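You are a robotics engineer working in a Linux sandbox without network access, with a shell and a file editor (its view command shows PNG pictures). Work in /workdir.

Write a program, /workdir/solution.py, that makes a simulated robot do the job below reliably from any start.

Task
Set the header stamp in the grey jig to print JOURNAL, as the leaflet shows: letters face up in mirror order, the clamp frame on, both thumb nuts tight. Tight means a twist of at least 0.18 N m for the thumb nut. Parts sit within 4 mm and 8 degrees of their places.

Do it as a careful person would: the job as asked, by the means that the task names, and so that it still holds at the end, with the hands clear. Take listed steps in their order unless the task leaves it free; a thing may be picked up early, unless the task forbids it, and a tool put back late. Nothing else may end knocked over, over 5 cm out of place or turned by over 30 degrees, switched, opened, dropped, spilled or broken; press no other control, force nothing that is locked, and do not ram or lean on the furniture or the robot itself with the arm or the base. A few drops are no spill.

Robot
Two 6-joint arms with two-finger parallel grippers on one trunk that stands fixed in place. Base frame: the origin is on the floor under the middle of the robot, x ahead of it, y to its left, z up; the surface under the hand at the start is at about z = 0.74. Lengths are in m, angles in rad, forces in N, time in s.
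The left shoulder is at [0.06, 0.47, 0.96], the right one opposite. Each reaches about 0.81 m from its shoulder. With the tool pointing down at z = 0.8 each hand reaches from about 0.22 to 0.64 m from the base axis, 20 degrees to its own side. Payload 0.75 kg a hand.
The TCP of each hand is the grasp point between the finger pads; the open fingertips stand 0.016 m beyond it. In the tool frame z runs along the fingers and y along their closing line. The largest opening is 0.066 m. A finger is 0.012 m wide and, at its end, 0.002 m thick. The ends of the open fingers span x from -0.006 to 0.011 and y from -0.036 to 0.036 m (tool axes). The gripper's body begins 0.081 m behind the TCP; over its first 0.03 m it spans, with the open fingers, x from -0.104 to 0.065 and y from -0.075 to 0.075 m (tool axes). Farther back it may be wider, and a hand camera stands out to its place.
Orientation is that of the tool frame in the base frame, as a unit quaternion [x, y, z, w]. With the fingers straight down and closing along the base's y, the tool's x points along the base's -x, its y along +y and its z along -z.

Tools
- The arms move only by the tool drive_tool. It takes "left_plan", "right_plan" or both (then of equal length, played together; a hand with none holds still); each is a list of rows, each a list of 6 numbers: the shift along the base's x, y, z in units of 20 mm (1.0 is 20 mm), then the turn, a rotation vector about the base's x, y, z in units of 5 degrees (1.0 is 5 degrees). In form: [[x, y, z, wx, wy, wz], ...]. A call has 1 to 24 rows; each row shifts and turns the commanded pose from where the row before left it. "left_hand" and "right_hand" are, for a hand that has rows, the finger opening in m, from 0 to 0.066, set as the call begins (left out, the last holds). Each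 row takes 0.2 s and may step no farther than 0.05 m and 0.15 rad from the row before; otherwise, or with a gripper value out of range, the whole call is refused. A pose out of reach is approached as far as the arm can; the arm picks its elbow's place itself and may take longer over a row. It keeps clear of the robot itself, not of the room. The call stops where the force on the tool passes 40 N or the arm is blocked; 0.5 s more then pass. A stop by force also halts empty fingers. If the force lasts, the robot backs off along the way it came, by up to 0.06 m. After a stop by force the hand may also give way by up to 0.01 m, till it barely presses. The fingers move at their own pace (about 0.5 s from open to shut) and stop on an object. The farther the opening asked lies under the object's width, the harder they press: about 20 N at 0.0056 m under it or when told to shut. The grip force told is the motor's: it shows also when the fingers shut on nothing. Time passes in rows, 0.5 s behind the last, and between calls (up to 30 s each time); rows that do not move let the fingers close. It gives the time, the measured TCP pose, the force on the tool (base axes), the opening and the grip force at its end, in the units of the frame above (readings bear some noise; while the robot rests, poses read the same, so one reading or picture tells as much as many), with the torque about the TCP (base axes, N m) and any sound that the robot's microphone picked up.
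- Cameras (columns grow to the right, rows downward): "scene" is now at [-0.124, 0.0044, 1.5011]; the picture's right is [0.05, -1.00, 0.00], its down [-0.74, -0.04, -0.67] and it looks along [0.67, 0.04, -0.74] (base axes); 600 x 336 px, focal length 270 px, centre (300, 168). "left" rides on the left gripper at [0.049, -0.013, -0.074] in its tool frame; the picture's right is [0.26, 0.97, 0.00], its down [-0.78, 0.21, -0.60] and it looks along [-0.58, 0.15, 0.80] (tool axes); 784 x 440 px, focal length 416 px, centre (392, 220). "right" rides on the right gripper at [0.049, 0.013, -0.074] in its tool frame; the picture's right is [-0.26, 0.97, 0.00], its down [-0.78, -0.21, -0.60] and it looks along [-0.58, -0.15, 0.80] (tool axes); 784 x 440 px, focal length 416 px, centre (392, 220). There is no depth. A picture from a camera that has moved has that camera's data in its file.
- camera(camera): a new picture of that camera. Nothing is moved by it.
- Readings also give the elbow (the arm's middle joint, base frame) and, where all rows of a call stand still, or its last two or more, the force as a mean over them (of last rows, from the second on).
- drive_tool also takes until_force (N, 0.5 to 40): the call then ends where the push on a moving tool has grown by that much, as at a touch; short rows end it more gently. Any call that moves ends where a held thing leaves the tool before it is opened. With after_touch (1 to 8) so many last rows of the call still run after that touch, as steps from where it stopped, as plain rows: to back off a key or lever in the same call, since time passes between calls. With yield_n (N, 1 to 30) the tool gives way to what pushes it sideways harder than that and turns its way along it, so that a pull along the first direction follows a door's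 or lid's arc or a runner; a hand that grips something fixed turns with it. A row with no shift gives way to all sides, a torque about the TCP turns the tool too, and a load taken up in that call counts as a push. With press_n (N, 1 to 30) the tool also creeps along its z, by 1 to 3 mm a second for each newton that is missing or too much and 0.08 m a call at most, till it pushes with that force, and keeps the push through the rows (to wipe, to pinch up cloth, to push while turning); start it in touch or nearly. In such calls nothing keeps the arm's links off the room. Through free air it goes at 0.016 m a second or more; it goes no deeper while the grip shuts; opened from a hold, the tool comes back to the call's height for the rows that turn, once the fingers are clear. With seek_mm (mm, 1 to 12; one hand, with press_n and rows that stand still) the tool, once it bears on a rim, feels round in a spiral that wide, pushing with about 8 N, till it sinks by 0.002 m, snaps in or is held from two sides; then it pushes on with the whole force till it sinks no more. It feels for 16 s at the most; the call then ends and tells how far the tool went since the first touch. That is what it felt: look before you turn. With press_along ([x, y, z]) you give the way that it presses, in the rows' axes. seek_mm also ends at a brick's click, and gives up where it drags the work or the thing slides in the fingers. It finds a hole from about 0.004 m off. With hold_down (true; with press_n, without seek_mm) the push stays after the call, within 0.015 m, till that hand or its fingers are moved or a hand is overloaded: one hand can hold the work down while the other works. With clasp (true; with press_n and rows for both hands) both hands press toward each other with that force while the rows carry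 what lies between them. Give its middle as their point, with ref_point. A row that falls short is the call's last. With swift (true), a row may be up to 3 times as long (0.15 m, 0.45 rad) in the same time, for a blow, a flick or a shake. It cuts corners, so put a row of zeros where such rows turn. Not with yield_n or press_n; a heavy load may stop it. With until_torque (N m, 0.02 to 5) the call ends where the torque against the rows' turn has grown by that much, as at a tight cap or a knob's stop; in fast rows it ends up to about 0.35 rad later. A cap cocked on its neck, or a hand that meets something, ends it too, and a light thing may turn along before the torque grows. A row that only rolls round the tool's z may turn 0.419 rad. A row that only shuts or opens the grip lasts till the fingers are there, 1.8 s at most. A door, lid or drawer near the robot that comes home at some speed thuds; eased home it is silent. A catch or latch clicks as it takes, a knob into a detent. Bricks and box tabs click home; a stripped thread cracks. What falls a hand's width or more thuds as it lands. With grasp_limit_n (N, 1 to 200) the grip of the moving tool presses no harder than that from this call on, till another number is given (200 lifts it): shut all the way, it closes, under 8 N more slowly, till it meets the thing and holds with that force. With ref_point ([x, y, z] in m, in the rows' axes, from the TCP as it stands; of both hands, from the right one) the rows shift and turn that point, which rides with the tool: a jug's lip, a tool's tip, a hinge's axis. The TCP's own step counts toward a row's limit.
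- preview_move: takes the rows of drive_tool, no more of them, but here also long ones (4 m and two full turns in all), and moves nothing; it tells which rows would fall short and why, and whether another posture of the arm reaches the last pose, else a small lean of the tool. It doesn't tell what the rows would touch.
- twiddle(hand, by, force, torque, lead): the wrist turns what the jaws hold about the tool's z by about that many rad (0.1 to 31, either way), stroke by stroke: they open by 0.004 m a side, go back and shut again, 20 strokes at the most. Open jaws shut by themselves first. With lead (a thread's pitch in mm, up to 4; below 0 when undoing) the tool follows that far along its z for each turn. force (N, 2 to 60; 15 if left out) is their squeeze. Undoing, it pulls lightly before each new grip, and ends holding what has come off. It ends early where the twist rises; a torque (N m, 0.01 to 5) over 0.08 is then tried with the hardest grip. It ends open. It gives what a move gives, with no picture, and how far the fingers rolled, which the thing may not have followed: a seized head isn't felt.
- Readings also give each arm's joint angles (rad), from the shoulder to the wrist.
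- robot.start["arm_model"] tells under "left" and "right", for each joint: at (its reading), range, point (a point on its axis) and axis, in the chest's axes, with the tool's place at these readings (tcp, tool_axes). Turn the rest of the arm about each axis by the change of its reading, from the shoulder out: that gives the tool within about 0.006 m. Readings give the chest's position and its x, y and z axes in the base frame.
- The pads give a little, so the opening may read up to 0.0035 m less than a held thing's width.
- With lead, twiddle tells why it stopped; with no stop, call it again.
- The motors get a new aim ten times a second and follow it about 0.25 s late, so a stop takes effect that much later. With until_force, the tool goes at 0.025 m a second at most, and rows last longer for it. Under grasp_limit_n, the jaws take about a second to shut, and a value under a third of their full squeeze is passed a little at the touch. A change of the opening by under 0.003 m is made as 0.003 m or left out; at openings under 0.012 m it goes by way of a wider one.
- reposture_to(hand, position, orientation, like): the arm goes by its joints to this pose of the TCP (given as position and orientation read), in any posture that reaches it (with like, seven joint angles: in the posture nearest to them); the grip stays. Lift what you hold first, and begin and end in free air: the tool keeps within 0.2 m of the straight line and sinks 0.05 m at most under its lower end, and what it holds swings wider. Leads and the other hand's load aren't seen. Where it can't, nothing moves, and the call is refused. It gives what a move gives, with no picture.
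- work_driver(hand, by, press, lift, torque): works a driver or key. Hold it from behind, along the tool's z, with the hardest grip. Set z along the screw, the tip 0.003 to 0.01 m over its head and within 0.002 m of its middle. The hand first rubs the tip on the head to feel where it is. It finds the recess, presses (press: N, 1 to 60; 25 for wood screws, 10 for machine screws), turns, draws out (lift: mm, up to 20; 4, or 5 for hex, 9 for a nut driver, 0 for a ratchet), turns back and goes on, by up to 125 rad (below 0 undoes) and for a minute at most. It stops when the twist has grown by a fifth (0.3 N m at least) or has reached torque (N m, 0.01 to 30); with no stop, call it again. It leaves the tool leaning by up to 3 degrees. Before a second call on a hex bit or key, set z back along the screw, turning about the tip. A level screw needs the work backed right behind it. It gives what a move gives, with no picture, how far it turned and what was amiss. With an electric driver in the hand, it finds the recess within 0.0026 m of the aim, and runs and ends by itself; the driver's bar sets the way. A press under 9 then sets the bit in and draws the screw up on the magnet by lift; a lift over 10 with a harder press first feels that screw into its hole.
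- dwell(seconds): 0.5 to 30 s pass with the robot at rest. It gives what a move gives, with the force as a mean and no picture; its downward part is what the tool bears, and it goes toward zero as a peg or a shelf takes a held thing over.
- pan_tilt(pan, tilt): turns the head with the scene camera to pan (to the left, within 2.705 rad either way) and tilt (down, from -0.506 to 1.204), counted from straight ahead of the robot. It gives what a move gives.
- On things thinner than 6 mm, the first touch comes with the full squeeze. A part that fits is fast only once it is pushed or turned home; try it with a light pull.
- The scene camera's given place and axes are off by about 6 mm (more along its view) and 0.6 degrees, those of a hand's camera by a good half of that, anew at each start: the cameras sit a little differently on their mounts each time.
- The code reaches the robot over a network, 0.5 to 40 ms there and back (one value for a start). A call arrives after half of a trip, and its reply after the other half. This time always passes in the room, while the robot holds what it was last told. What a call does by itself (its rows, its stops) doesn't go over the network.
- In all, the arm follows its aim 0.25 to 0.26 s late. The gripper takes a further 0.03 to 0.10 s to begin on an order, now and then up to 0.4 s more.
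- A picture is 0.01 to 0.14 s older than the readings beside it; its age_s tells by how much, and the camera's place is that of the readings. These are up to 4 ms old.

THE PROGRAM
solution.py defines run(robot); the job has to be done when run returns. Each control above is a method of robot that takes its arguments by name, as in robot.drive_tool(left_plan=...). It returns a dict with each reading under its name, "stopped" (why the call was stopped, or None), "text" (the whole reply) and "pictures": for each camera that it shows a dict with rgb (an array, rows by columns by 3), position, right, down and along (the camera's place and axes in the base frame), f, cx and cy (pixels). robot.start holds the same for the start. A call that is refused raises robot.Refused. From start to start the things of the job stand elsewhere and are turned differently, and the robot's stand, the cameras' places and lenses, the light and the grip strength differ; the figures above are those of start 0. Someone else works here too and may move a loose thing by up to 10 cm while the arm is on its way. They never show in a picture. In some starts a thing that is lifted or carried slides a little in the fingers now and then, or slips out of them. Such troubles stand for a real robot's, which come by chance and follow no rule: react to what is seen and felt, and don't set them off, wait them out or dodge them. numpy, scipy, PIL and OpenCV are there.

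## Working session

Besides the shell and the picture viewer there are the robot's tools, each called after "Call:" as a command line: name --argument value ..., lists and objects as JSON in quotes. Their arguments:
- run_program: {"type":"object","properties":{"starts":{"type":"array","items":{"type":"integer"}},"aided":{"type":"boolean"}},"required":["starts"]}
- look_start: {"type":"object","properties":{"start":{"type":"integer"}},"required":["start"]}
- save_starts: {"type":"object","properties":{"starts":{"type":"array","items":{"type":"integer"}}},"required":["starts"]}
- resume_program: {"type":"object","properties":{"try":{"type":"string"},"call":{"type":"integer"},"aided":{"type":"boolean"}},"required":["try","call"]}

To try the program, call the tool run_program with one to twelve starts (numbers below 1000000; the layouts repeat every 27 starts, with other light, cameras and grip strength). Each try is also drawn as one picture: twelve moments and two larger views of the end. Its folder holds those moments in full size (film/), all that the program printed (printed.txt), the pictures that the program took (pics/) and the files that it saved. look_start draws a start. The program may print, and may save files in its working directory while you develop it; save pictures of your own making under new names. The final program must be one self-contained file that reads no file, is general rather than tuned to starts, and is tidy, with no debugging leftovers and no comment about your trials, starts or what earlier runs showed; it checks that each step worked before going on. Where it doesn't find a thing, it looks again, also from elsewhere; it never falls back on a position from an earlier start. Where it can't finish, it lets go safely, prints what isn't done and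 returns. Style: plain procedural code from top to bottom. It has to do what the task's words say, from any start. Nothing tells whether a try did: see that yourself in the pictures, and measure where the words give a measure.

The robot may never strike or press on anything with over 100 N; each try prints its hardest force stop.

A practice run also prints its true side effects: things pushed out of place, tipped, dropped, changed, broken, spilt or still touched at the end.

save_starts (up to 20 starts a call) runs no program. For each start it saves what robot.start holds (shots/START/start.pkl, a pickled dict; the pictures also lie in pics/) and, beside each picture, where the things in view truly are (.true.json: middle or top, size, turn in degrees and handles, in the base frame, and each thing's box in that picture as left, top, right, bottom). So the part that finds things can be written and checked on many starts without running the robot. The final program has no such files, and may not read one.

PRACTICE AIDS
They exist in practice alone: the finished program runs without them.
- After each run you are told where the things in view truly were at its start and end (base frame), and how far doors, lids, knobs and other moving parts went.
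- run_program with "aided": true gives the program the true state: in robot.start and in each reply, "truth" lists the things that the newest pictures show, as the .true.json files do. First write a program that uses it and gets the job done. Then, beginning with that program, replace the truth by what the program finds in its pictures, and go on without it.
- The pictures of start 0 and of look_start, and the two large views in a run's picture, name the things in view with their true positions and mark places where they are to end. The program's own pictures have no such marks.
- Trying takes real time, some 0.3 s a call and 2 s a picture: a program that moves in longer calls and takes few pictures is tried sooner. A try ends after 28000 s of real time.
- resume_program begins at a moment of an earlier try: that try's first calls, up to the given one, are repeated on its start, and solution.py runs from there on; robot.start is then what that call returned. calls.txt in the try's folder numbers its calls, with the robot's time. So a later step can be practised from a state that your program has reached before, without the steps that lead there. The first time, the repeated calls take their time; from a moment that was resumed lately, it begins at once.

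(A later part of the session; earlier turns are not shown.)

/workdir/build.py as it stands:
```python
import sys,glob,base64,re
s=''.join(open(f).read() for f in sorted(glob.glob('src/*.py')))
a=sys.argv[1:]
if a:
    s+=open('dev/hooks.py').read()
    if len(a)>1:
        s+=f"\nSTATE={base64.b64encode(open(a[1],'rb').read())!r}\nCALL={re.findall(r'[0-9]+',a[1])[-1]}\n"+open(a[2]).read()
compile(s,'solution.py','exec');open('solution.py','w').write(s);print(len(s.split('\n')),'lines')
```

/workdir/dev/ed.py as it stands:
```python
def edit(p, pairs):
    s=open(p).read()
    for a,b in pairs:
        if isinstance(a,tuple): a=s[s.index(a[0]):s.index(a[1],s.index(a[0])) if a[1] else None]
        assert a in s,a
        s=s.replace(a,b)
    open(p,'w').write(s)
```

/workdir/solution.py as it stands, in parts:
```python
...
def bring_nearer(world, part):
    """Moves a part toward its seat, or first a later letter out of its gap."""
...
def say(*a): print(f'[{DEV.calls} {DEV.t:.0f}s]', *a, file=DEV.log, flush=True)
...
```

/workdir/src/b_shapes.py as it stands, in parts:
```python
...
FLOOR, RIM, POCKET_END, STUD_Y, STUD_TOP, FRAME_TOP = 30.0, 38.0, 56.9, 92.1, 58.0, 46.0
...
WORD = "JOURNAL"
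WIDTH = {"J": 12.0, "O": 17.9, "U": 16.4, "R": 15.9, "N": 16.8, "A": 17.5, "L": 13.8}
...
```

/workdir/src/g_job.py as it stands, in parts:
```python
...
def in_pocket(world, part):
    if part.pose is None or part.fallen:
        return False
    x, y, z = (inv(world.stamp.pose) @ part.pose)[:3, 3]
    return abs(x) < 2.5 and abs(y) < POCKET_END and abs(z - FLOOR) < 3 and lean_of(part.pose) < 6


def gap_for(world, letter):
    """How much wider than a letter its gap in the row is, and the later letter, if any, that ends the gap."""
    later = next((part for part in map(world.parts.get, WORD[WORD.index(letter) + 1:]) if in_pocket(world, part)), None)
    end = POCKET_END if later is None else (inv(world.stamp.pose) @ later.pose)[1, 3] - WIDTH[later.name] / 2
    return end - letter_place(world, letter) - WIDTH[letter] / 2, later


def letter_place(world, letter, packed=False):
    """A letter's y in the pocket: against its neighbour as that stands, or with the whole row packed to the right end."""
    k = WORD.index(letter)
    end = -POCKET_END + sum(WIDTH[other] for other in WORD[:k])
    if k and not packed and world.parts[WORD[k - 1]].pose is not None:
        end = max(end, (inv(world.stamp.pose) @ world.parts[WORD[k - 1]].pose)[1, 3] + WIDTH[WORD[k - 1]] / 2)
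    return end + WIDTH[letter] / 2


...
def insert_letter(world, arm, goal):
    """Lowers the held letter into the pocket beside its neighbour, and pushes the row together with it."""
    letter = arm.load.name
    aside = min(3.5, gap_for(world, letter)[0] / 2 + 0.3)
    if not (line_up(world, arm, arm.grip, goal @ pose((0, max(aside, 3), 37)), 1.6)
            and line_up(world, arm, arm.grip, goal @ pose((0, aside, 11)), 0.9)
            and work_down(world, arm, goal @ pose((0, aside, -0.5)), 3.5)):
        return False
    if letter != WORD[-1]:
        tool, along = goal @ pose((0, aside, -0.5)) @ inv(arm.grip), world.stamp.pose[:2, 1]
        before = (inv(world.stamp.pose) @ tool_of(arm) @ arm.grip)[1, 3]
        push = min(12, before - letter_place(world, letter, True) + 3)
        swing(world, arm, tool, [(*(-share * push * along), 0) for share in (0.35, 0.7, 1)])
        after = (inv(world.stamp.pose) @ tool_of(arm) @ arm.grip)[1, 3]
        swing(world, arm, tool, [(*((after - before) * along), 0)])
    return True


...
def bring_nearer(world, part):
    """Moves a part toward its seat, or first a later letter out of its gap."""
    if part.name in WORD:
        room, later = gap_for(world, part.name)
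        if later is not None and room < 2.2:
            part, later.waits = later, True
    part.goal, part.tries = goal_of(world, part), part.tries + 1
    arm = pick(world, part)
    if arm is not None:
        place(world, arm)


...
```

```bash
cd /workdir; cat runs/027_start28/log.txt | grep -v "miss \|stamp right\|stamp left\|fingers" | cut -c1-190 | head -230
```

```text
[258 0s]  SEATED frame False 88.3 -14.1 -27.2 0.2 -1.2 -7.4 in stamp 88.2 -14.2 10.8 0.2 -1.2 -7.4
[261 504s]   refind J False score 0.36 alike -0.01 n 57 moved -0.9 -0.0 -0.2 0.3 -0.1 -1.4 | truth-est [ 1.5 -9.9 -2.8] yaw 1.0 tilt 90
[261 504s]   refind O True score 0.90 alike 0.83 n 90 moved 0.8 2.4 -0.8 -0.4 0.3 0.2 | truth-est [-3.2 -0.  -0.3] yaw -0.2 tilt 0
[261 504s]   refind U True score 0.51 alike 0.53 n 91 moved 0.3 1.1 0.1 -0.2 0.0 0.5 | truth-est [-2.9  1.2 -0.7] yaw -0.6 tilt 0
[261 504s]   refind R True score 0.74 alike 0.83 n 104 moved 0.4 3.5 0.3 0.6 -0.0 0.4 | truth-est [-2.8  0.4 -0.9] yaw 0.2 tilt 0
[261 504s]   refind N True score 0.79 alike 0.83 n 120 moved 0.2 3.1 0.2 0.2 0.3 -0.2 | truth-est [-3.  -0.2 -0.5] yaw 0.5 tilt 0
[261 504s]   refind A True score 0.85 alike 0.79 n 101 moved 0.7 2.6 -0.4 -0.7 0.5 -0.4 | truth-est [-3.4 -0.6  0.1] yaw 0.4 tilt 0
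[261 504s]   refind L True score 0.81 alike 0.77 n 67 moved 0.7 0.4 0.3 -0.3 0.1 0.8 | truth-est [-2.7 -0.2 -1. ] yaw -0.6 tilt 0
[263 511s]   refind J False score 0.37 alike 0.06 n 64 moved -1.3 5.2 -3.1 -0.3 -0.4 -3.0 | truth-est [-1.  12.8  2.1] yaw 2.6 tilt 0
[265 516s]   refind J False score 0.34 alike -0.05 n 66 moved 0.1 3.2 -2.1 -0.4 0.1 -0.8 | truth-est [  0.4 -13.3  -0.9] yaw 0.3 tilt 90
[265 516s] ROW False
[272 533s]   noticed J FALLEN 468.0 -25.6 785.4 90.1 9.9 11.0 lean 90 | truth-est [-2.8  0.7 -1.3] yaw -14.0 tilt 90
[272 533s]  SEATED J False -0.6 4.7 15.4 90.1 10.0 10.9 in stamp -0.6 -46.2 45.4 90.1 9.8 10.9
[272 533s] PART J real 311s cpu 29s
[272 533s]  plan J right cost 13.4 final False w 20.0 tool in part [-0.  12.  29.6] z [ 0.   -0.91 -0.42] x [-0.   0.4 -0.9] to 362.1 -78.3 741.3 11.8 6.8 59.7 lean 13
[274 555s]   refind J True score 0.85 alike 0.67 n 90 moved 0.3 1.0 -1.6 0.1 1.2 -0.1 | truth-est [-3.1 -0.3  0.4] yaw -12.8 tilt 90
[274 555s]  SEATED J False -0.4 5.6 13.8 90.4 10.8 9.9 in stamp -0.4 -45.3 43.8 90.4 10.6 9.9
[276 561s]    line_up True 0.3 -0.5 -1.3 0.1 0.1 0.1 z 47.8
[277 561s]    sink 1.1 0.2 0.9 0.1 -0.1 0.0 in stamp 0.7 -45.1 44.7 90.5 10.6 10.0
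[278 562s]  plan right right cost 10.4 final False w 20.0 tool in part [ 1.1 12.4 29.8] z [ 0.   -0.91 -0.42] x [-0.   0.4 -0.9] to 362.1 -78.3 741.3 11.8 6.8 59.7 lean 13
[280 571s]   grip True score 0.83 alike 0.00 n 55 moved 0.9 0.2 -0.8 -1.5 -0.5 0.5 gap 18.9 | truth-est [-3.6  0.6 -0.1] yaw 0.9 tilt 13
[281 573s]    line_up True 0.3 -0.6 0.7 -0.0 -0.2 0.3 z 6.3
[282 574s]    sink 0.3 -2.2 2.7 -0.6 -0.3 0.6 in stamp -106.4 -101.0 1.6 11.1 6.9 60.2
[291 592s]   noticed J  360.4 -79.2 740.5 -0.2 -0.0 61.4 lean 0 | truth-est [-2.4  0.2 -1. ] yaw -0.4 tilt 0
[291 592s]  SEATED J False -107.6 -48.9 -29.5 -0.2 -0.0 61.3 in stamp -107.7 -99.7 0.5 -0.2 -0.0 61.3
[291 592s] PART J real 396s cpu 47s
[291 592s]  plan J right cost 2.4 final True w 20.0 tool in part [-0.  -5.9 35.8] z [ 0.    0.17 -0.98] x [-0.  -1.  -0.2] to 468.0 -30.3 770.0 0.0 0.0 0.0 lean 0
[294 602s]   refind J True score 0.87 alike 0.91 n 114 moved -0.3 -0.3 -1.1 -0.0 0.0 0.1 | truth-est [-2.1  0.4  0.1] yaw -0.4 tilt 0
[294 602s]  SEATED J False -107.9 -49.2 -30.6 -0.2 -0.0 61.4 in stamp -107.9 -100.0 -0.6 -0.2 -0.0 61.4
[295 604s]    line_up True 0.3 -0.5 0.8 -0.1 0.2 0.1 z 3.4
[296 605s]    sink -0.1 -1.3 -0.8 -0.3 0.4 -0.0 in stamp -108.0 -101.3 -1.3 -0.2 0.5 61.4
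[297 606s]  plan right right cost 2.5 final True w 20.0 tool in part [-0.9 -6.6 34.6] z [-0.01  0.18 -0.98] x [-0.  -1.  -0.2] to 468.0 -30.3 770.0 0.0 0.0 0.0 lean 0
[299 610s]   grip True score 0.77 alike 0.00 n 64 moved -1.0 -0.2 -2.2 -1.2 0.6 -0.3 gap 18.9 | truth-est [-3.3 -1.2  0.4] yaw 0.4 tilt 1
[301 616s]    line_up True -0.9 -0.2 -1.0 -0.2 0.1 -0.1 z 67.0
[306 624s]    line_up True -0.6 -0.2 1.4 0.1 0.1 0.1 z 41.0
[307 625s]    sink 2.5 -3.0 -0.7 -0.0 0.2 -0.5 in stamp 2.5 -52.6 28.8 -0.0 0.2 -0.5
[308 626s]    swing 3 [ 0.  -1.3  0. ] in stamp 2.1 -53.8 25.6 -0.4 0.3 -0.4
[309 627s]    swing 1 [ 0.  -1.2  0. ] in stamp 2.1 -53.8 25.6 -0.4 0.3 -0.4
[313 631s]   refind J False score 0.44 alike 0.03 n 75 moved -7.2 9.9 2.7 -1.1 -1.1 1.5 | truth-est [2.2 6.7 5.2] yaw -1.1 tilt 20
[318 646s]   noticed J FALLEN 459.7 -31.9 788.6 110.6 11.3 14.2 lean 111 | truth-est [-1.1  1.7  0.3] yaw -21.4 tilt 113
[318 646s]  SEATED J False -8.3 -1.8 18.6 110.6 11.3 14.2 in stamp -8.3 -52.7 48.6 110.6 11.2 14.2
[318 646s] PART J real 484s cpu 63s
[318 646s]  plan O right cost 11.7 final False w 20.0 tool in part [ 0.  -5.8 35.3] z [-0.    0.34 -0.94] x [-0.   0.9  0.3] to 365.0 -80.0 740.0 -0.0 -0.0 -150.0 lean 0
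[321 661s]   refind O True score 0.60 alike 0.82 n 116 moved -4.9 -1.6 1.6 1.2 -1.4 0.6 | truth-est [ 1.1 -1.1  2.1] yaw -0.8 tilt 20
[321 661s]  SEATED O False -3.8 0.4 1.4 0.7 -1.5 0.7 in stamp -3.8 -35.6 31.4 0.7 -1.5 0.7
[322 666s]    line_up True -0.9 -0.3 -0.8 0.0 0.0 0.1 z 35.4
[323 666s]    sink -1.2 -0.9 -1.6 -0.2 0.2 0.1 in stamp -5.0 -36.5 29.8 0.6 -1.3 0.8
[324 668s]  plan right right cost 11.1 final False w 20.0 tool in part [  2.4 -10.2  31.9] z [-0.    0.34 -0.94] x [0.  0.9 0.3] to 365.0 -80.0 740.0 -0.0 -0.0 -150.0 lean 0
[327 679s]   grip False score 0.54 alike 0.00 n 88 moved -1.4 1.6 2.4 -2.0 -4.5 -0.4 gap 18.9 | truth-est [-4.3  0.5 -1.3] yaw -0.6 tilt 2
[327 679s]  plan right right cost 11.1 final False w 20.0 tool in part [  2.4 -10.2  31.9] z [-0.    0.34 -0.94] x [0.  0.9 0.3] to 365.0 -80.0 740.0 -0.0 -0.0 -150.0 lean 0
[329 686s]   grip False score 0.52 alike 0.00 n 88 moved -1.3 1.5 2.3 -2.2 -4.7 -0.2 gap 18.9 | truth-est [-3.7  0.4 -0.5] yaw -0.9 tilt 2
[330 689s]    line_up True -0.1 -0.5 -1.3 -0.0 0.1 -0.2 z 5.0
[331 690s]    sink -0.2 -0.9 1.4 -0.0 0.1 -0.3 in stamp -103.4 -101.7 -1.1 -0.1 0.0 -150.4
[335 695s]   refind O True score 0.81 alike 0.92 n 115 moved -3.5 2.0 1.0 0.3 -0.3 -0.9 | truth-est [-3.2 -0.   0.6] yaw -0.8 tilt 0
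[335 695s]  SEATED J False -8.4 -1.9 18.6 110.6 11.3 14.2 in stamp -8.4 -52.8 48.6 110.6 11.2 14.2
[335 695s] PART J real 558s cpu 79s
[335 695s]  plan J right cost 17.7 final False w 20.0 tool in part [-0.  13.  29.6] z [ 0.   -0.91 -0.42] x [-0.   0.4 -0.9] to 361.6 10.0 741.3 10.2 10.2 89.6 lean 13
[338 708s]   refind J False score 0.41 alike 0.50 n 82 moved -5.3 -0.4 2.5 -0.1 -0.6 -2.7 | truth-est [-2.2  1.3 -2.3] yaw -19.4 tilt 114
[338 708s]   noticed J FALLEN 456.6 -29.5 787.3 110.2 6.8 7.6 lean 110 | truth-est [-3.1 -1.2  1.4] yaw -11.3 tilt 114
[338 708s]  SEATED J False -11.5 0.5 17.3 110.2 6.8 7.5 in stamp -11.5 -50.4 47.3 110.2 6.7 7.5
[338 708s]  plan J right cost 18.9 final False w 20.0 tool in part [ 0.  14.5 30.5] z [-0.   -0.87 -0.5 ] x [-0.  -0.5  0.9] to 365.0 6.6 741.3 0.0 20.4 178.8 lean 13
[341 744s]   refind J True score 0.85 alike 0.45 n 66 moved 0.4 -1.0 1.2 1.6 -0.3 -1.0 | truth-est [-3.2 -0.3  0.6] yaw -11.0 tilt 114
[341 744s]  SEATED J False -11.1 -0.5 18.5 111.9 5.6 7.2 in stamp -11.1 -51.4 48.5 111.9 5.5 7.2
[342 748s]    line_up True -0.3 0.7 -1.3 -0.2 0.3 0.2 z 52.5
[343 749s]    sink -0.0 1.3 0.9 0.3 -0.0 0.1 in stamp -11.1 -50.1 49.4 112.1 5.6 7.4
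[344 750s]  plan right right cost 9.8 final False w 20.0 tool in part [ 2.1 15.  30.5] z [ 0.01 -0.86 -0.51] x [ 0.  -0.5  0.9] to 365.0 6.6 741.3 0.0 20.4 178.8 lean 13
[347 762s]   grip True score 0.62 alike 0.00 n 44 moved 0.5 -3.9 3.0 -1.9 0.7 2.1 gap 18.9 | truth-est [-5.  -0.3 -3.6] yaw -0.3 tilt 18
[347 762s]  plan right right cost 12.2 final False w 20.0 tool in part [ 3.1 11.3 28. ] z [-0.03 -0.88 -0.48] x [-0.  -0.5  0.9] to 365.0 6.6 741.3 0.0 20.4 178.8 lean 13
[349 770s]   grip True score 0.65 alike 0.00 n 44 moved 0.0 -0.0 0.2 0.1 -0.1 0.0 gap 18.9 | truth-est [-5.3  0.  -3.5] yaw -0.8 tilt 16
[350 772s]    line_up True 0.4 -0.3 -0.8 0.1 -0.2 -0.2 z 6.3
[351 773s]    sink 1.3 0.4 5.8 0.4 0.2 -0.5 in stamp -101.8 -13.7 4.6 0.4 19.7 178.4
[355 777s]   noticed J  363.1 6.8 739.9 -0.2 0.1 178.5 lean 0 | truth-est [-3.1 -1.8 -0.4] yaw 0.5 tilt 0
[355 777s]  SEATED J False -104.9 36.9 -30.1 -0.2 0.1 178.4 in stamp -104.9 -14.0 -0.1 -0.2 0.1 178.4
[355 777s] PART J real 714s cpu 148s
[355 777s]  plan J right cost 5.7 final True w 20.0 tool in part [ 0. -1. 36.] z [-0.    0.09 -1.  ] x [-0.   1.   0.1] to 468.0 -30.1 770.0 0.0 0.0 0.0 lean 0
[358 787s]   refind J True score 0.79 alike 0.94 n 118 moved 0.2 -1.0 -0.2 0.4 0.2 0.3 | truth-est [-3.4 -0.7 -0.1] yaw 0.2 tilt 0
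[358 787s]  SEATED J False -104.7 36.0 -30.4 0.1 -0.5 178.7 in stamp -104.7 -14.8 -0.4 0.1 -0.5 178.7
[360 792s]    line_up True -0.7 1.2 0.6 0.3 -0.2 0.2 z 3.6
[361 793s]    sink -1.3 -0.3 -2.1 -0.2 -0.1 -0.1 in stamp -106.0 -15.1 -2.5 -0.0 -0.2 178.7
[362 794s]  plan right right cost 4.8 final True w 20.0 tool in part [ 1.3 -0.3 33.8] z [ 0.    0.09 -1.  ] x [0.  1.  0.1] to 468.1 -30.2 770.0 0.0 0.0 0.1 lean 0
[365 802s]   grip True score 0.69 alike 0.00 n 71 moved 1.0 1.4 -0.0 -0.3 0.7 -0.4 gap 18.9 | truth-est [-2.7 -0.7 -3.3] yaw -0.5 tilt 1
[367 808s]    line_up True 1.0 1.0 2.7 0.2 -0.3 -0.2 z 67.0
[369 811s]    line_up True 0.1 -1.0 1.1 0.0 -0.0 -0.1 z 41.0
[370 812s]    sink 0.4 -0.2 3.7 0.1 -0.1 -0.2 in stamp 0.4 -47.6 33.2 0.1 -0.1 -0.2
[371 816s]    swing 16 [2. 0. 0.] in stamp 1.1 -44.7 32.7 0.3 -0.6 0.3
[372 817s]    swing 3 [ 0.  -9.2  0. ] in stamp -0.6 -48.8 32.6 -0.9 -0.6 -0.0
[373 818s]    swing 1 [ 0. -4.  0.] in stamp -0.4 -49.1 32.3 -0.7 -0.2 0.0
[377 822s]   refind J True score 0.86 alike 0.88 n 124 moved 0.4 -0.6 -1.5 0.3 0.2 0.5 | truth-est [-2.9 -0.9 -1.3] yaw -0.6 tilt 0
[377 822s]  SEATED J True -0.0 1.2 0.8 -0.4 -0.0 0.5 in stamp -0.0 -49.7 30.8 -0.4 -0.0 0.5
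[377 822s]  SEATED O False -106.6 -64.7 -30.1 0.4 0.2 -151.3 in stamp -106.7 -99.4 -0.1 0.4 0.2 -151.3
[377 822s] PART O real 777s cpu 154s
[377 822s]  plan U right cost 13.4 final False w 20.0 tool in part [ 0.  -7.8 35.3] z [-0.    0.34 -0.94] x [-0.   0.9  0.3] to 365.0 10.0 740.0 0.0 0.0 0.0 lean 0
[379 826s]   refind U True score 0.96 alike 0.84 n 100 moved -1.4 -1.1 -0.4 -0.3 0.3 -0.0 | truth-est [-2.6 -0.8 -0.3] yaw 0.4 tilt 0
[379 826s]  SEATED U False -0.3 0.0 -0.2 -0.4 -0.0 0.5 in stamp -0.3 -18.8 29.8 -0.4 -0.0 0.5
[380 830s]    line_up True 0.2 -0.1 1.3 0.3 -0.2 0.0 z 33.8
[381 831s]    sink 0.3 0.3 -0.0 0.3 -0.2 0.0 in stamp 0.1 -18.5 29.8 -0.1 -0.2 0.5
[382 832s]  plan right right cost 11.7 final False w 20.0 tool in part [ 0.  -8.2 34.2] z [ 0.    0.34 -0.94] x [0.  0.9 0.3] to 365.0 10.0 740.0 0.0 0.0 0.0 lean 0
[384 837s]   grip True score 0.82 alike 0.00 n 85 moved -0.0 -0.2 -2.0 -0.2 0.0 0.0 gap 18.9 | truth-est [-2.3 -0.7 -0.7] yaw -0.1 tilt 0
[385 839s]    line_up True 0.7 -0.2 0.9 0.3 -0.0 -0.3 z 5.0
[386 840s]    sink 1.3 -0.6 3.2 0.3 -0.3 -0.4 in stamp -101.6 -11.1 0.7 0.3 -0.3 -0.4
[390 844s]   refind U True score 0.83 alike 0.89 n 117 moved -0.0 0.1 -0.6 -0.3 0.3 -0.3 | truth-est [-2.3 -0.4  0.4] yaw -0.4 tilt 0
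[390 844s]  SEATED O False -106.6 -64.7 -30.1 0.4 0.2 -151.3 in stamp -106.6 -99.3 -0.1 0.4 0.2 -151.3
[390 844s] PART O real 814s cpu 161s
[390 844s]  plan O right cost 4.6 final True w 20.0 tool in part [ 0.   1.2 35.6] z [-0.    0.26 -0.97] x [-0.   1.   0.3] to 467.9 -14.2 770.0 0.0 0.0 0.0 lean 0
[393 854s]   refind O True score 0.81 alike 0.92 n 122 moved 0.0 0.3 -0.0 0.2 0.3 1.2 | truth-est [-3.4 -0.3  0.7] yaw -1.9 tilt 0
[393 854s]  SEATED O False -106.7 -64.3 -30.2 0.0 0.6 -150.1 in stamp -106.8 -99.0 -0.2 0.0 0.6 -150.1
[394 858s]    line_up True -0.0 -0.2 0.4 0.1 0.0 -0.3 z 3.8
[395 859s]    sink 0.2 -0.4 0.6 0.1 -0.0 -0.3 in stamp -106.6 -99.3 0.5 0.1 0.8 -150.4
[396 860s]  plan right right cost 2.7 final True w 20.0 tool in part [ 0.3  2.  35.7] z [-0.    0.26 -0.97] x [0.  1.  0.3] to 468.1 -14.2 770.0 0.0 0.0 0.1 lean 0
[399 869s]   grip True score 0.71 alike 0.00 n 67 moved 0.1 0.3 0.1 0.7 0.1 -0.3 gap 18.9 | truth-est [-2.8  0.3 -0.2] yaw -0.4 tilt 1
[400 871s]    line_up True 1.0 -0.9 -0.8 0.0 -0.2 -0.0 z 67.0
[401 873s]    line_up True -0.2 0.7 2.3 0.2 -0.1 0.1 z 41.0
[402 874s]    sink -0.1 0.6 0.4 0.0 -0.2 -0.2 in stamp -0.1 -30.7 29.9 0.0 -0.2 -0.2
[403 875s]    swing 3 [ 0.  -8.3  0. ] in stamp -0.4 -35.6 30.4 -1.6 -0.2 0.2
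[404 876s]    swing 1 [ 0.  -4.9  0. ] in stamp -0.3 -35.6 30.3 -1.4 0.0 0.2
[408 880s]   refind O True score 0.89 alike 0.85 n 126 moved -0.2 0.2 0.2 0.8 -0.0 0.3 | truth-est [-2.5 -0.2 -1. ] yaw -0.5 tilt 0
[408 880s]   refind J True score 0.91 alike 0.89 n 86 moved -0.4 -0.5 -0.0 0.2 -0.1 -0.5 | truth-est [-2.5 -0.3 -1.2] yaw -0.1 tilt 0
[408 880s]  SEATED O True -0.5 -0.2 0.5 -0.6 -0.0 0.5 in stamp -0.5 -35.4 30.5 -0.6 -0.0 0.5
[408 880s]  SEATED U False -101.7 7.2 -29.9 0.0 0.0 -0.7 in stamp -101.7 -10.9 0.1 0.0 0.0 -0.7
[408 880s] PART U real 864s cpu 167s
[408 880s]  plan R left cost 19.1 final False w 20.0 tool in part [ 0.  -1.2 35.6] z [-0.   -0.26 -0.97] x [-0.  -1.   0.3] to 365.0 85.0 740.0 0.0 0.0 0.0 lean 0
[411 892s]   refind R True score 0.87 alike 0.90 n 125 moved -1.1 -0.8 0.0 1.4 0.3 0.9 | truth-est [-2.7 -0.4 -0.9] yaw -0.7 tilt 0
[411 892s]  SEATED R False -0.2 -6.1 0.4 0.4 -0.3 0.6 in stamp -0.2 -0.9 30.4 0.4 -0.3 0.6
[414 898s]    line_up True 0.8 -1.1 -1.0 -0.1 0.2 0.1 z 34.4
[415 898s]    sink 1.4 -1.0 1.2 -0.3 -0.0 0.1 in stamp 1.2 -1.9 31.7 0.1 -0.3 0.7
[416 899s]  plan left left cost 32.3 final False w 20.0 tool in part [-0.1 -2.9 36.2] z [-0.   -0.26 -0.97] x [-0.  -1.   0.3] to 365.0 85.0 740.0 -0.0 -0.0 -150.0 lean 0
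[419 908s]   grip True score 0.75 alike 0.00 n 68 moved 0.1 0.0 -1.2 0.2 0.5 0.1 gap 18.9 | truth-est [-2.7 -0.3  1.3] yaw -0.2 tilt 1
[420 910s]    line_up True 1.0 -0.0 1.2 -0.1 0.1 -0.0 z 5.0
[421 910s]    sink 0.2 0.5 1.3 0.0 0.1 0.0 in stamp -102.7 65.2 -1.2 -0.2 0.1 -150.0
[425 915s]   refind R True score 0.78 alike 0.89 n 140 moved -0.5 -0.0 -0.0 0.1 -0.2 -0.1 | truth-est [-2.7 -0.5  1.8] yaw 0.1 tilt 0
[425 915s]  SEATED U False -101.7 7.2 -29.9 0.0 0.0 -0.7 in stamp -101.7 -10.9 0.1 0.0 0.0 -0.7
[425 915s] PART U real 912s cpu 173s
[425 915s]  plan U left cost 3.7 final True w 20.0 tool in part [-0.   6.8 35.6] z [ 0.   -0.26 -0.97] x [-0.   1.  -0.3] to 468.0 2.2 770.0 0.0 0.0 0.1 lean 0
[427 920s]   refind U True score 0.88 alike 0.80 n 142 moved 0.6 -0.6 -1.2 -0.0 -0.4 0.4 | truth-est [-2.8  0.2  1.6] yaw -0.8 tilt 0
[427 920s]  SEATED U False -101.1 6.6 -31.1 -0.0 -0.4 -0.3 in stamp -101.1 -11.5 -1.1 -0.0 -0.4 -0.3
[429 925s]    line_up True -0.0 0.8 -0.3 -0.0 0.0 0.0 z 2.9
[430 926s]    sink 0.5 1.1 0.1 0.1 -0.0 0.2 in stamp -100.5 -10.4 -1.0 0.1 -0.4 -0.1
[431 927s]  plan left left cost 2.2 final True w 20.0 tool in part [-0.4  8.  34.9] z [-0.   -0.26 -0.97] x [ 0.   1.  -0.3] to 468.0 2.2 770.0 0.0 0.0 0.1 lean 0
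[433 931s]   grip True score 0.74 alike 0.00 n 90 moved -0.4 0.7 -2.0 2.8 -0.1 0.2 gap 18.9 | truth-est [-2.3  0.3  0.6] yaw -0.2 tilt 3
[434 934s]    line_up True 0.8 0.2 0.4 0.1 -0.1 0.1 z 67.0
[437 939s]    line_up True -0.1 0.4 0.2 -0.2 -0.2 0.1 z 41.0
[438 940s]    sink -0.7 1.3 0.3 0.1 0.3 0.0 in stamp -0.7 -13.4 29.8 0.1 0.3 0.0
[439 941s]    swing 3 [ 0.  -8.4  0. ] in stamp -0.1 -20.2 30.6 -1.5 0.4 -0.1
[440 942s]    swing 1 [ 0.  -6.8  0. ] in stamp 0.1 -20.1 30.3 -1.6 0.3 0.1
[444 946s]   refind U True score 0.80 alike 0.72 n 138 moved 0.1 0.5 -0.4 0.3 -0.7 -0.4 | truth-est [-3.1 -0.2 -0.4] yaw 0.2 tilt 0
[444 946s]   refind O True score 0.85 alike 0.88 n 90 moved 0.5 -1.0 -0.4 0.1 -0.4 -0.3 | truth-est [-2.9 -0.2 -0.6] yaw -0.2 tilt 0
[444 946s]  SEATED U True 0.2 -0.8 -0.1 -1.2 -0.4 -0.3 in stamp 0.2 -19.6 29.9 -1.2 -0.4 -0.3
[444 946s]  SEATED R False -103.3 67.7 -31.3 0.2 0.2 -150.1 in stamp -103.2 65.2 -1.3 0.2 0.2 -150.1
[444 946s] PART R real 959s cpu 181s
[444 946s]  plan R left cost 32.0 final False w 20.0 tool in part [-0. -0. 36.] z [ 0.  0. -1.] x [-0. -1. -0.] to 365.0 70.0 740.0 0.0 0.0 0.0 lean 0
[446 952s]   refind R True score 0.83 alike 0.89 n 144 moved 0.5 -0.3 0.2 -0.2 -0.1 -0.0 | truth-est [-3.2 -0.2  1.6] yaw 0.1 tilt 0
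[446 952s]  SEATED R False -102.7 67.4 -31.1 0.2 -0.1 -150.2 in stamp -102.7 64.8 -1.1 0.2 -0.1 -150.2
[447 954s]    line_up True 0.9 0.8 -0.9 0.1 -0.0 -0.1 z 2.9
[448 955s]    sink -0.1 -0.1 0.1 0.2 -0.0 -0.3 in stamp -102.8 64.7 -1.0 0.3 0.1 -150.4
[449 956s]  plan left left cost 32.0 final False w 20.0 tool in part [ 0.1  0.5 35.5] z [-0.  0. -1.] x [-0. -1. -0.] to 365.0 70.0 740.0 -0.0 -0.0 -150.0 lean 0
[451 960s]   grip True score 0.81 alike 0.00 n 92 moved 0.3 -0.3 -0.4 0.2 0.2 0.0 gap 18.9 | truth-est [-3.1 -0.3  1.2] yaw -0.2 tilt 0
[452 962s]    line_up True 0.3 -0.1 0.1 0.2 0.3 -0.2 z 5.0
[453 963s]    sink 0.8 -0.8 1.1 -0.2 0.1 -0.1 in stamp -102.1 48.9 -1.4 -0.2 -0.2 -150.1
[457 968s]   refind R True score 0.82 alike 0.88 n 143 moved -0.2 0.4 0.6 0.2 -0.2 -0.1 | truth-est [-3.4 -0.6  1.3] yaw 0.2 tilt 0
[457 968s]  SEATED R False -102.4 51.8 -30.8 0.2 -0.0 -150.3 in stamp -102.3 49.3 -0.8 0.2 -0.0 -150.3
[457 968s] PART R real 991s cpu 187s
[457 968s]  plan R left cost 32.0 final False w 20.0 tool in part [-0. -0. 36.] z [ 0.  0. -1.] x [-0. -1. -0.] to 365.0 70.0 740.0 0.0 0.0 0.0 lean 0
[459 974s]   refind R True score 0.84 alike 0.89 n 143 moved -0.3 0.1 -0.1 -0.0 -0.3 0.2 | truth-est [-3.  -0.7  1.4] yaw 0.0 tilt 0
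[459 974s]  SEATED R False -102.6 51.9 -30.9 0.5 -0.1 -150.1 in stamp -102.6 49.4 -0.9 0.5 -0.1 -150.1
[460 976s]    line_up True 0.6 0.5 1.1 0.1 0.1 0.1 z 3.1
[461 977s]    sink -0.4 0.6 -1.0 0.3 0.2 0.1 in stamp -103.0 50.0 -1.9 0.4 0.3 -150.0
[462 978s]  plan left left cost 32.0 final False w 20.0 tool in part [-0.4 -0.7 34. ] z [ 0. -0. -1.] x [-0. -1.  0.] to 365.0 70.0 740.0 0.0 0.0 0.0 lean 0
[465 987s]   grip True score 0.75 alike 0.00 n 85 moved -0.2 0.2 0.0 -0.1 -0.3 0.1 gap 18.9 | truth-est [-2.2 -0.5  0.4] yaw -0.1 tilt 0
[466 989s]    line_up True 0.9 -1.0 0.5 -0.1 0.1 -0.2 z 5.0
[467 990s]    sink 0.6 -0.5 1.9 -0.3 -0.1 -0.0 in stamp -102.2 49.2 -0.6 -0.3 -0.1 -0.1
[471 994s]   refind R True score 0.80 alike 0.89 n 144 moved -0.4 0.1 -0.3 0.3 -0.1 0.0 | truth-est [-2.1 -0.7  1.4] yaw -0.0 tilt 0
[471 994s]  SEATED R False -102.7 51.8 -30.9 0.0 -0.2 -0.0 in stamp -102.6 49.3 -0.9 0.0 -0.2 -0.0
[471 994s] PART R real 1028s cpu 194s
[471 994s]  plan R left cost 32.0 final False w 20.0 tool in part [-0.  0. 36.] z [ 0. -0. -1.] x [-0.  1. -0.] to 365.0 70.0 740.0 0.0 0.0 0.0 lean 0
[474 1004s]   refind R True score 0.78 alike 0.88 n 141 moved 0.5 -0.6 -0.1 -0.0 -0.3 0.4 | truth-est [-2.5 -0.   1.5] yaw -0.4 tilt 0
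[474 1004s]  SEATED R False -102.0 51.1 -31.0 -0.0 -0.5 0.4 in stamp -102.0 48.6 -1.0 -0.0 -0.5 0.4
[475 1007s]    line_up True -0.2 0.1 0.3 0.1 -0.2 -0.1 z 3.0
[476 1007s]    sink -0.4 0.4 -0.3 0.2 -0.1 -0.0 in stamp -102.4 49.0 -1.3 0.2 -0.6 0.3
[477 1008s]  plan left left cost 32.0 final False w 20.0 tool in part [-0.5  0.3 35.4] z [ 0.  0. -1.] x [0. 1. 0.] to 365.0 70.0 740.0 0.0 0.0 0.0 lean 0
[479 1012s]   grip True score 0.67 alike 0.00 n 81 moved -0.3 -0.0 -0.2 0.5 0.2 0.2 gap 18.9 | truth-est [-3.2 -0.1  0.7] yaw -0.2 tilt 0
[480 1014s]    line_up True 2.3 0.4 2.2 -0.1 -0.1 -0.0 z 5.0
[481 1015s]    sink 0.9 -0.0 1.3 -0.1 -0.1 0.1 in stamp -101.7 49.6 -1.2 -0.1 -0.1 -0.0
[485 1019s]   refind R True score 0.81 alike 0.87 n 131 moved -0.4 0.1 0.5 0.1 -0.2 -0.0 | truth-est [-2.4 -0.   1.2] yaw -1.0 tilt 0
[485 1019s]  SEATED R False -102.2 52.1 -30.7 0.0 -0.3 -0.1 in stamp -102.1 49.6 -0.7 0.0 -0.3 -0.1
[485 1019s] PART R real 1062s cpu 199s
[485 1019s]  plan R left cost 32.0 final False w 20.0 tool in part [-0.  0. 36.] z [ 0. -0. -1.] x [-0.  1. -0.] to 365.0 70.0 740.0 0.0 0.0 0.0 lean 0
[487 1025s]   refind R True score 0.78 alike 0.88 n 141 moved -0.1 0.5 -0.5 0.0 -0.1 -0.1 | truth-est [-2.2 -0.5  1.7] yaw -1.0 tilt 0
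[487 1025s]  SEATED R False -102.3 52.6 -31.2 0.1 -0.4 -0.1 in stamp -102.2 50.1 -1.2 0.1 -0.4 -0.1
[488 1027s]    line_up True 0.2 -1.0 0.8 -0.1 0.1 0.1 z 2.8
[489 1028s]    sink 0.2 -0.1 0.3 0.1 0.1 0.1 in stamp -102.1 50.1 -0.9 0.1 -0.3 -0.0
[490 1029s]  plan left left cost 32.0 final False w 20.0 tool in part [-0.4 -0.1 35.3] z [-0.  0. -1.] x [-0.  1.  0.] to 365.0 70.0 740.0 0.0 0.0 0.0 lean 0
[492 1033s]   grip True score 0.68 alike 0.00 n 81 moved -0.2 -0.4 0.0 0.5 0.3 -0.1 gap 18.9 | truth-est [-2.1 -0.   1.1] yaw 0.1 tilt 0
[493 1035s]    line_up True 0.0 -0.3 -0.4 0.1 0.0 0.1 z 5.0
[494 1036s]    sink -0.0 0.4 1.2 0.1 -0.0 0.1 in stamp -102.6 49.9 -1.3 0.1 -0.0 0.0
[498 1040s]   refind R True score 0.82 alike 0.88 n 130 moved 0.0 0.0 0.6 0.1 -0.4 0.2 | truth-est [-2.8 -0.3  1.2] yaw -0.3 tilt 0
[498 1040s]  SEATED R False -102.7 52.5 -30.7 0.2 -0.5 0.2 in stamp -102.6 50.0 -0.7 0.2 -0.5 0.2
[498 1040s] PART R real 1091s cpu 205s
[498 1040s]  plan R left cost 32.0 final False w 20.0 tool in part [-0.  0. 36.] z [ 0. -0. -1.] x [-0.  1. -0.] to 365.0 70.0 740.0 0.0 0.0 0.0 lean 0
[500 1046s]   refind R True score 0.77 alike 0.87 n 140 moved -0.1 0.4 -0.1 -0.1 0.0 -0.0 | truth-est [-2.7 -0.7  1.3] yaw -0.3 tilt 0
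[500 1046s]  SEATED R False -102.8 52.8 -30.8 0.1 -0.4 0.2 in stamp -102.7 50.3 -0.8 0.1 -0.4 0.2
[501 1048s]    line_up True 0.2 0.3 -0.3 -0.1 -0.1 0.2 z 3.2
[502 1049s]    sink -0.2 0.8 0.1 -0.1 0.0 0.2 in stamp -102.9 51.1 -0.7 0.1 -0.4 0.4
[503 1050s]  plan left left cost 32.0 final False w 20.0 tool in part [-0.4  0.9 35.4] z [ 0.  0. -1.] x [0. 1. 0.] to 365.0 70.0 740.0 0.0 0.0 0.0 lean 0
[505 1054s]   grip True score 0.70 alike 0.00 n 76 moved -0.3 -0.4 -0.1 0.6 0.3 0.4 gap 18.9 | truth-est [-2.  -0.2  0.9] yaw -0.4 tilt 1
[506 1056s]    line_up True -1.5 -0.9 0.3 0.1 -0.3 0.1 z 5.0
[507 1056s]    sink -2.5 -0.2 1.6 0.2 0.0 -0.4 in stamp -105.1 49.4 -0.9 0.2 0.0 -0.5
[511 1061s]   refind R True score 0.83 alike 0.89 n 130 moved 0.0 0.0 0.2 0.1 -0.4 0.0 | truth-est [-2.4  0.2  1.1] yaw -0.6 tilt 0
[511 1061s]  SEATED R False -105.1 51.9 -30.6 0.3 -0.4 -0.5 in stamp -105.0 49.5 -0.6 0.3 -0.4 -0.5
[511 1061s] PART R real 1116s cpu 210s
[511 1061s]  plan R left cost 32.0 final False w 20.0 tool in part [-0.  0. 36.] z [ 0. -0. -1.] x [-0.  1. -0.] to 365.0 70.0 740.0 0.0 0.0 0.0 lean 0
[513 1066s]   refind R True score 0.77 alike 0.88 n 140 moved -0.2 0.4 -0.6 -0.2 -0.0 -0.4 | truth-est [-2.2 -0.3  1.7] yaw -0.2 tilt 0
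[513 1066s]  SEATED R False -105.3 52.3 -31.2 0.1 -0.5 -0.9 in stamp -105.2 49.9 -1.2 0.1 -0.5 -0.9
[514 1068s]    line_up True 1.1 -0.1 0.2 0.0 0.0 -0.2 z 2.8
[515 1069s]    sink 0.2 0.9 -0.3 -0.0 0.0 -0.1 in stamp -104.9 50.7 -1.6 0.1 -0.4 -1.0
[516 1070s]  plan left left cost 32.0 final False w 20.0 tool in part [ 0.2  0.8 35.2] z [ 0.  0. -1.] x [-0.  1.  0.] to 365.0 70.0 740.0 0.0 0.0 0.0 lean 0
[518 1074s]   grip True score 0.71 alike 0.00 n 75 moved 0.2 -0.4 0.0 0.4 0.4 0.2 gap 18.9 | truth-est [-2.3  0.4  0.8] yaw -0.3 tilt 0
[519 1076s]    line_up True -0.6 -0.2 -0.7 0.3 0.2 0.1 z 5.0
[520 1077s]    sink 0.3 -1.5 1.3 -0.2 -0.1 -0.2 in stamp -102.2 48.1 -1.2 -0.2 -0.1 -0.3
[524 1082s]   refind R True score 0.79 alike 0.88 n 130 moved -0.2 0.3 0.5 0.2 -0.1 0.2 | truth-est [-2.   0.1  1.3] yaw 0.1 tilt 0
[524 1082s]  SEATED R False -102.5 50.9 -30.8 0.0 -0.2 -0.2 in stamp -102.4 48.4 -0.8 0.0 -0.2 -0.2
[524 1082s] PART R real 1141s cpu 216s
[524 1082s]  plan R left cost 32.0 final False w 20.0 tool in part [-0.  0. 36.] z [ 0. -0. -1.] x [-0.  1. -0.] to 365.0 70.0 740.0 0.0 0.0 0.0 lean 0
[526 1087s]   refind R True score 0.79 alike 0.87 n 140 moved -0.1 0.0 -0.2 0.0 0.0 -0.1 | truth-est [-2.   0.1  1.5] yaw 0.1 tilt 0
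[526 1087s]  SEATED R False -102.5 50.9 -31.0 0.0 -0.2 -0.2 in stamp -102.4 48.5 -1.0 0.0 -0.2 -0.2
[527 1090s]    line_up True 0.6 0.0 0.1 0.2 0.0 -0.2 z 3.0
[528 1091s]    sink 0.3 0.4 -0.2 0.1 0.0 -0.1 in stamp -102.1 48.9 -1.2 0.1 -0.1 -0.4
[529 1092s]  plan left left cost 32.0 final False w 20.0 tool in part [ 0.4  0.1 35.4] z [ 0.  0. -1.] x [0. 1. 0.] to 365.0 70.0 740.0 0.0 0.0 0.0 lean 0
[531 1097s]   grip True score 0.71 alike 0.00 n 80 moved 0.4 -0.2 -0.0 0.3 0.2 0.1 gap 18.9 | truth-est [-2.1 -0.5  0.6] yaw -0.0 tilt 0
[532 1098s]    line_up True -0.2 -0.3 1.3 -0.2 -0.0 0.0 z 5.0
[533 1099s]    sink -0.2 -0.3 1.7 -0.2 -0.1 0.0 in stamp -102.7 49.3 -0.8 -0.2 -0.1 -0.1
```

```bash
cd /workdir; cat > /tmp/e3.py <<'EOF'
exec(open('dev/ed.py').read())
edit('src/g_job.py',[
(('def gap_for(world, letter):','def letter_place('),''),
('''    aside = min(3.5, gap_for(world, letter)[0] / 2 + 0.3)
''','''    aside = min(3.5, (POCKET_END - letter_place(world, letter) - WIDTH[letter] / 2) / 2 + 0.3)
'''),
('''    """Moves a part toward its seat, or first a later letter out of its gap."""
    if part.name in WORD:
        room, later = gap_for(world, part.name)
        if later is not None and room < 2.2:
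            part, later.waits = later, True
''','''    """Moves a part toward its seat. A letter needs room beside it, so the next one comes out first if it's already in."""
    if part.name in WORD[:-1] and not part.fallen:
        later = world.parts[WORD[WORD.index(part.name) + 1]]
        if in_pocket(world, later):
            part, later.waits, later.done = later, True, False
'''),
])
EOF
cat dev/ed.py; python3 /tmp/e3.py; grep -n "def letter_place" -B6 -A3 src/g_job.py
```

```text
def edit(p, pairs):
    s=open(p).read()
    for a,b in pairs:
        if isinstance(a,tuple): a=s[s.index(a[0]):s.index(a[1],s.index(a[0])) if a[1] else None]
        assert a in s,a
        s=s.replace(a,b)
    open(p,'w').write(s)
87-    if part.pose is None or part.fallen:
88-        return False
89-    x, y, z = (inv(world.stamp.pose) @ part.pose)[:3, 3]
90-    return abs(x) < 2.5 and abs(y) < POCKET_END and abs(z - FLOOR) < 3 and lean_of(part.pose) < 6
91-
92-
93:def letter_place(world, letter, packed=False):
94-    """A letter's y in the pocket: against its neighbour as that stands, or with the whole row packed to the right end."""
95-    k = WORD.index(letter)
96-    end = -POCKET_END + sum(WIDTH[other] for other in WORD[:k])
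```

```bash
cd /workdir; for r in 024_start14 025_start47 015_start22 015_start9; do echo $r; grep "PART frame" runs/$r/log.txt; ls runs/$r/*.pkl | tr '\n' ' '; echo; done; sed -n 1,12p runs/025_start47/calls.txt
```

```text
024_start14
[230 463s] PART frame real 736s cpu 110s
runs/024_start14/state_107.pkl runs/024_start14/state_139.pkl runs/024_start14/state_175.pkl runs/024_start14/state_195.pkl runs/024_start14/state_211.pkl runs/024_start14/state_230.pkl runs/024_start14/state_265.pkl runs/024_start14/state_298.pkl runs/024_start14/state_382.pkl runs/024_start14/state_448.pkl runs/024_start14/state_50.pkl runs/024_start14/state_526.pkl runs/024_start14/state_599.pkl runs/024_start14/state_629.pkl runs/024_start14/state_88.pkl runs/024_start14/views.pkl 
025_start47
[254 480s] PART frame real 771s cpu 87s
runs/025_start47/state_121.pkl runs/025_start47/state_158.pkl runs/025_start47/state_190.pkl runs/025_start47/state_216.pkl runs/025_start47/state_235.pkl runs/025_start47/state_254.pkl runs/025_start47/state_294.pkl runs/025_start47/state_327.pkl runs/025_start47/state_430.pkl runs/025_start47/state_462.pkl runs/025_start47/state_50.pkl runs/025_start47/state_83.pkl runs/025_start47/views.pkl 
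015_start22
[226 417s] PART frame real 490s cpu 79s
runs/015_start22/state_110.pkl runs/015_start22/state_127.pkl runs/015_start22/state_146.pkl runs/015_start22/state_187.pkl runs/015_start22/state_208.pkl runs/015_start22/state_226.pkl runs/015_start22/state_267.pkl runs/015_start22/state_298.pkl runs/015_start22/state_405.pkl runs/015_start22/state_474.pkl runs/015_start22/state_60.pkl runs/015_start22/state_91.pkl runs/015_start22/views.pkl 
015_start9
[323 588s] PART frame real 665s cpu 86s
runs/015_start9/state_108.pkl runs/015_start9/state_124.pkl runs/015_start9/state_203.pkl runs/015_start9/state_267.pkl runs/015_start9/state_299.pkl runs/015_start9/state_323.pkl runs/015_start9/state_387.pkl runs/015_start9/state_428.pkl runs/015_start9/state_52.pkl runs/015_start9/state_537.pkl runs/015_start9/state_578.pkl runs/015_start9/state_88.pkl runs/015_start9/views.pkl 
1 3.7 s drive_tool
2 6.5 s drive_tool
3 7.6 s pan_tilt
4 7.6 s camera
5 12.6 s drive_tool
6 12.6 s camera
7 16.0 s drive_tool
8 16.0 s camera
9 21.1 s drive_tool
10 21.1 s camera
11 27.6 s drive_tool
12 29.4 s drive_tool
```

```bash
cd /workdir; cat > dev/cyc.py <<'EOF'

_assemble = assemble
def assemble(w):
    global seated
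    fr, nuts = w.parts['frame'], [w.parts['first nut'], w.parts['second nut']]
    for n in nuts: n.done = True
    for n in range(3):
        _assemble(w)
        say('CYCLE', n, [p.name for p in w.parts.values() if not p.done])
        if not fr.done or n == 2: break
        fr.done, fr.waits, fr.tries = False, True, 0
        keep = seated; seated = lambda w, p: False
        bring_nearer(w, fr)
        seated = keep
    for n in nuts: n.done = False
    _assemble(w)
EOF
python3 build.py dev; cat dev/cyc.py >> solution.py
```

```text
1795 lines
```

Call:
run_program --starts '[29]' --aided true

```text
start 29: the program ran to its end; ended at 816 s after 379 calls; force stops 0; side effects: none; picture: runs/028_start29/film.png
truly, at the start (base frame, m): letter block middle [0.516, 0.21, 0.76], turned -71.0 degrees; letter block middle [0.516, -0.272, 0.76], turned -105.0 degrees; letter block middle [0.58, -0.288, 0.76], turned -105.0 degrees; letter block middle [0.504, -0.32, 0.76], turned -105.0 degrees; letter block middle [0.578, 0.232, 0.76], turned -71.0 degrees; letter block middle [0.499, 0.257, 0.76], turned -71.0 degrees; letter block middle [0.562, 0.279, 0.76], turned -71.0 degrees; clamp frame middle [0.615, -0.02, 0.758], turned -79.0 degrees; thumb nut middle [0.662, 0.248, 0.746], turned -87.0 degrees; thumb nut middle [0.435, -0.07, 0.746], turned -176.0 degrees; header stamp block middle [0.515, -0.03, 0.772], turned -90.0 degrees; teal type tray middle [0.539, 0.244, 0.745], turned -71.0 degrees; frame rest middle [0.615, -0.02, 0.747], turned -79.0 degrees; blue type tray middle [0.542, -0.304, 0.745], turned -105.0 degrees
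truly, at the end (base frame, m): letter block middle [0.515, -0.066, 0.786], turned -90.0 degrees; letter block middle [0.515, -0.048, 0.786], turned -90.0 degrees; letter block middle [0.514, -0.032, 0.786], turned -90.0 degrees; letter block middle [0.515, -0.015, 0.786], turned -90.0 degrees; letter block middle [0.514, 0.002, 0.786], turned -90.0 degrees; letter block middle [0.452, -0.045, 0.747], turned -127.0 degrees; clamp frame middle [0.529, 0.07, 0.776], turned -171.0 degrees; thumb nut middle [0.662, 0.248, 0.746], turned -87.0 degrees; fountain pen cap middle [0.478, -0.52, 0.777], turned -90.0 degrees; fountain pen cap middle [0.478, -0.565, 0.777], turned -90.0 degrees; nib section middle [0.535, -0.52, 0.784], turned 90.0 degrees; nib section middle [0.535, -0.565, 0.784], turned 90.0 degrees; nib holder middle [0.505, -0.565, 0.767], turned -90.0 degrees; blue type tray middle [0.542, -0.304, 0.745], turned -105.0 degrees; teal type tray middle [0.549, 0.254, 0.745], turned -68.0 degrees
Not done: frame, first nut, second nut
```

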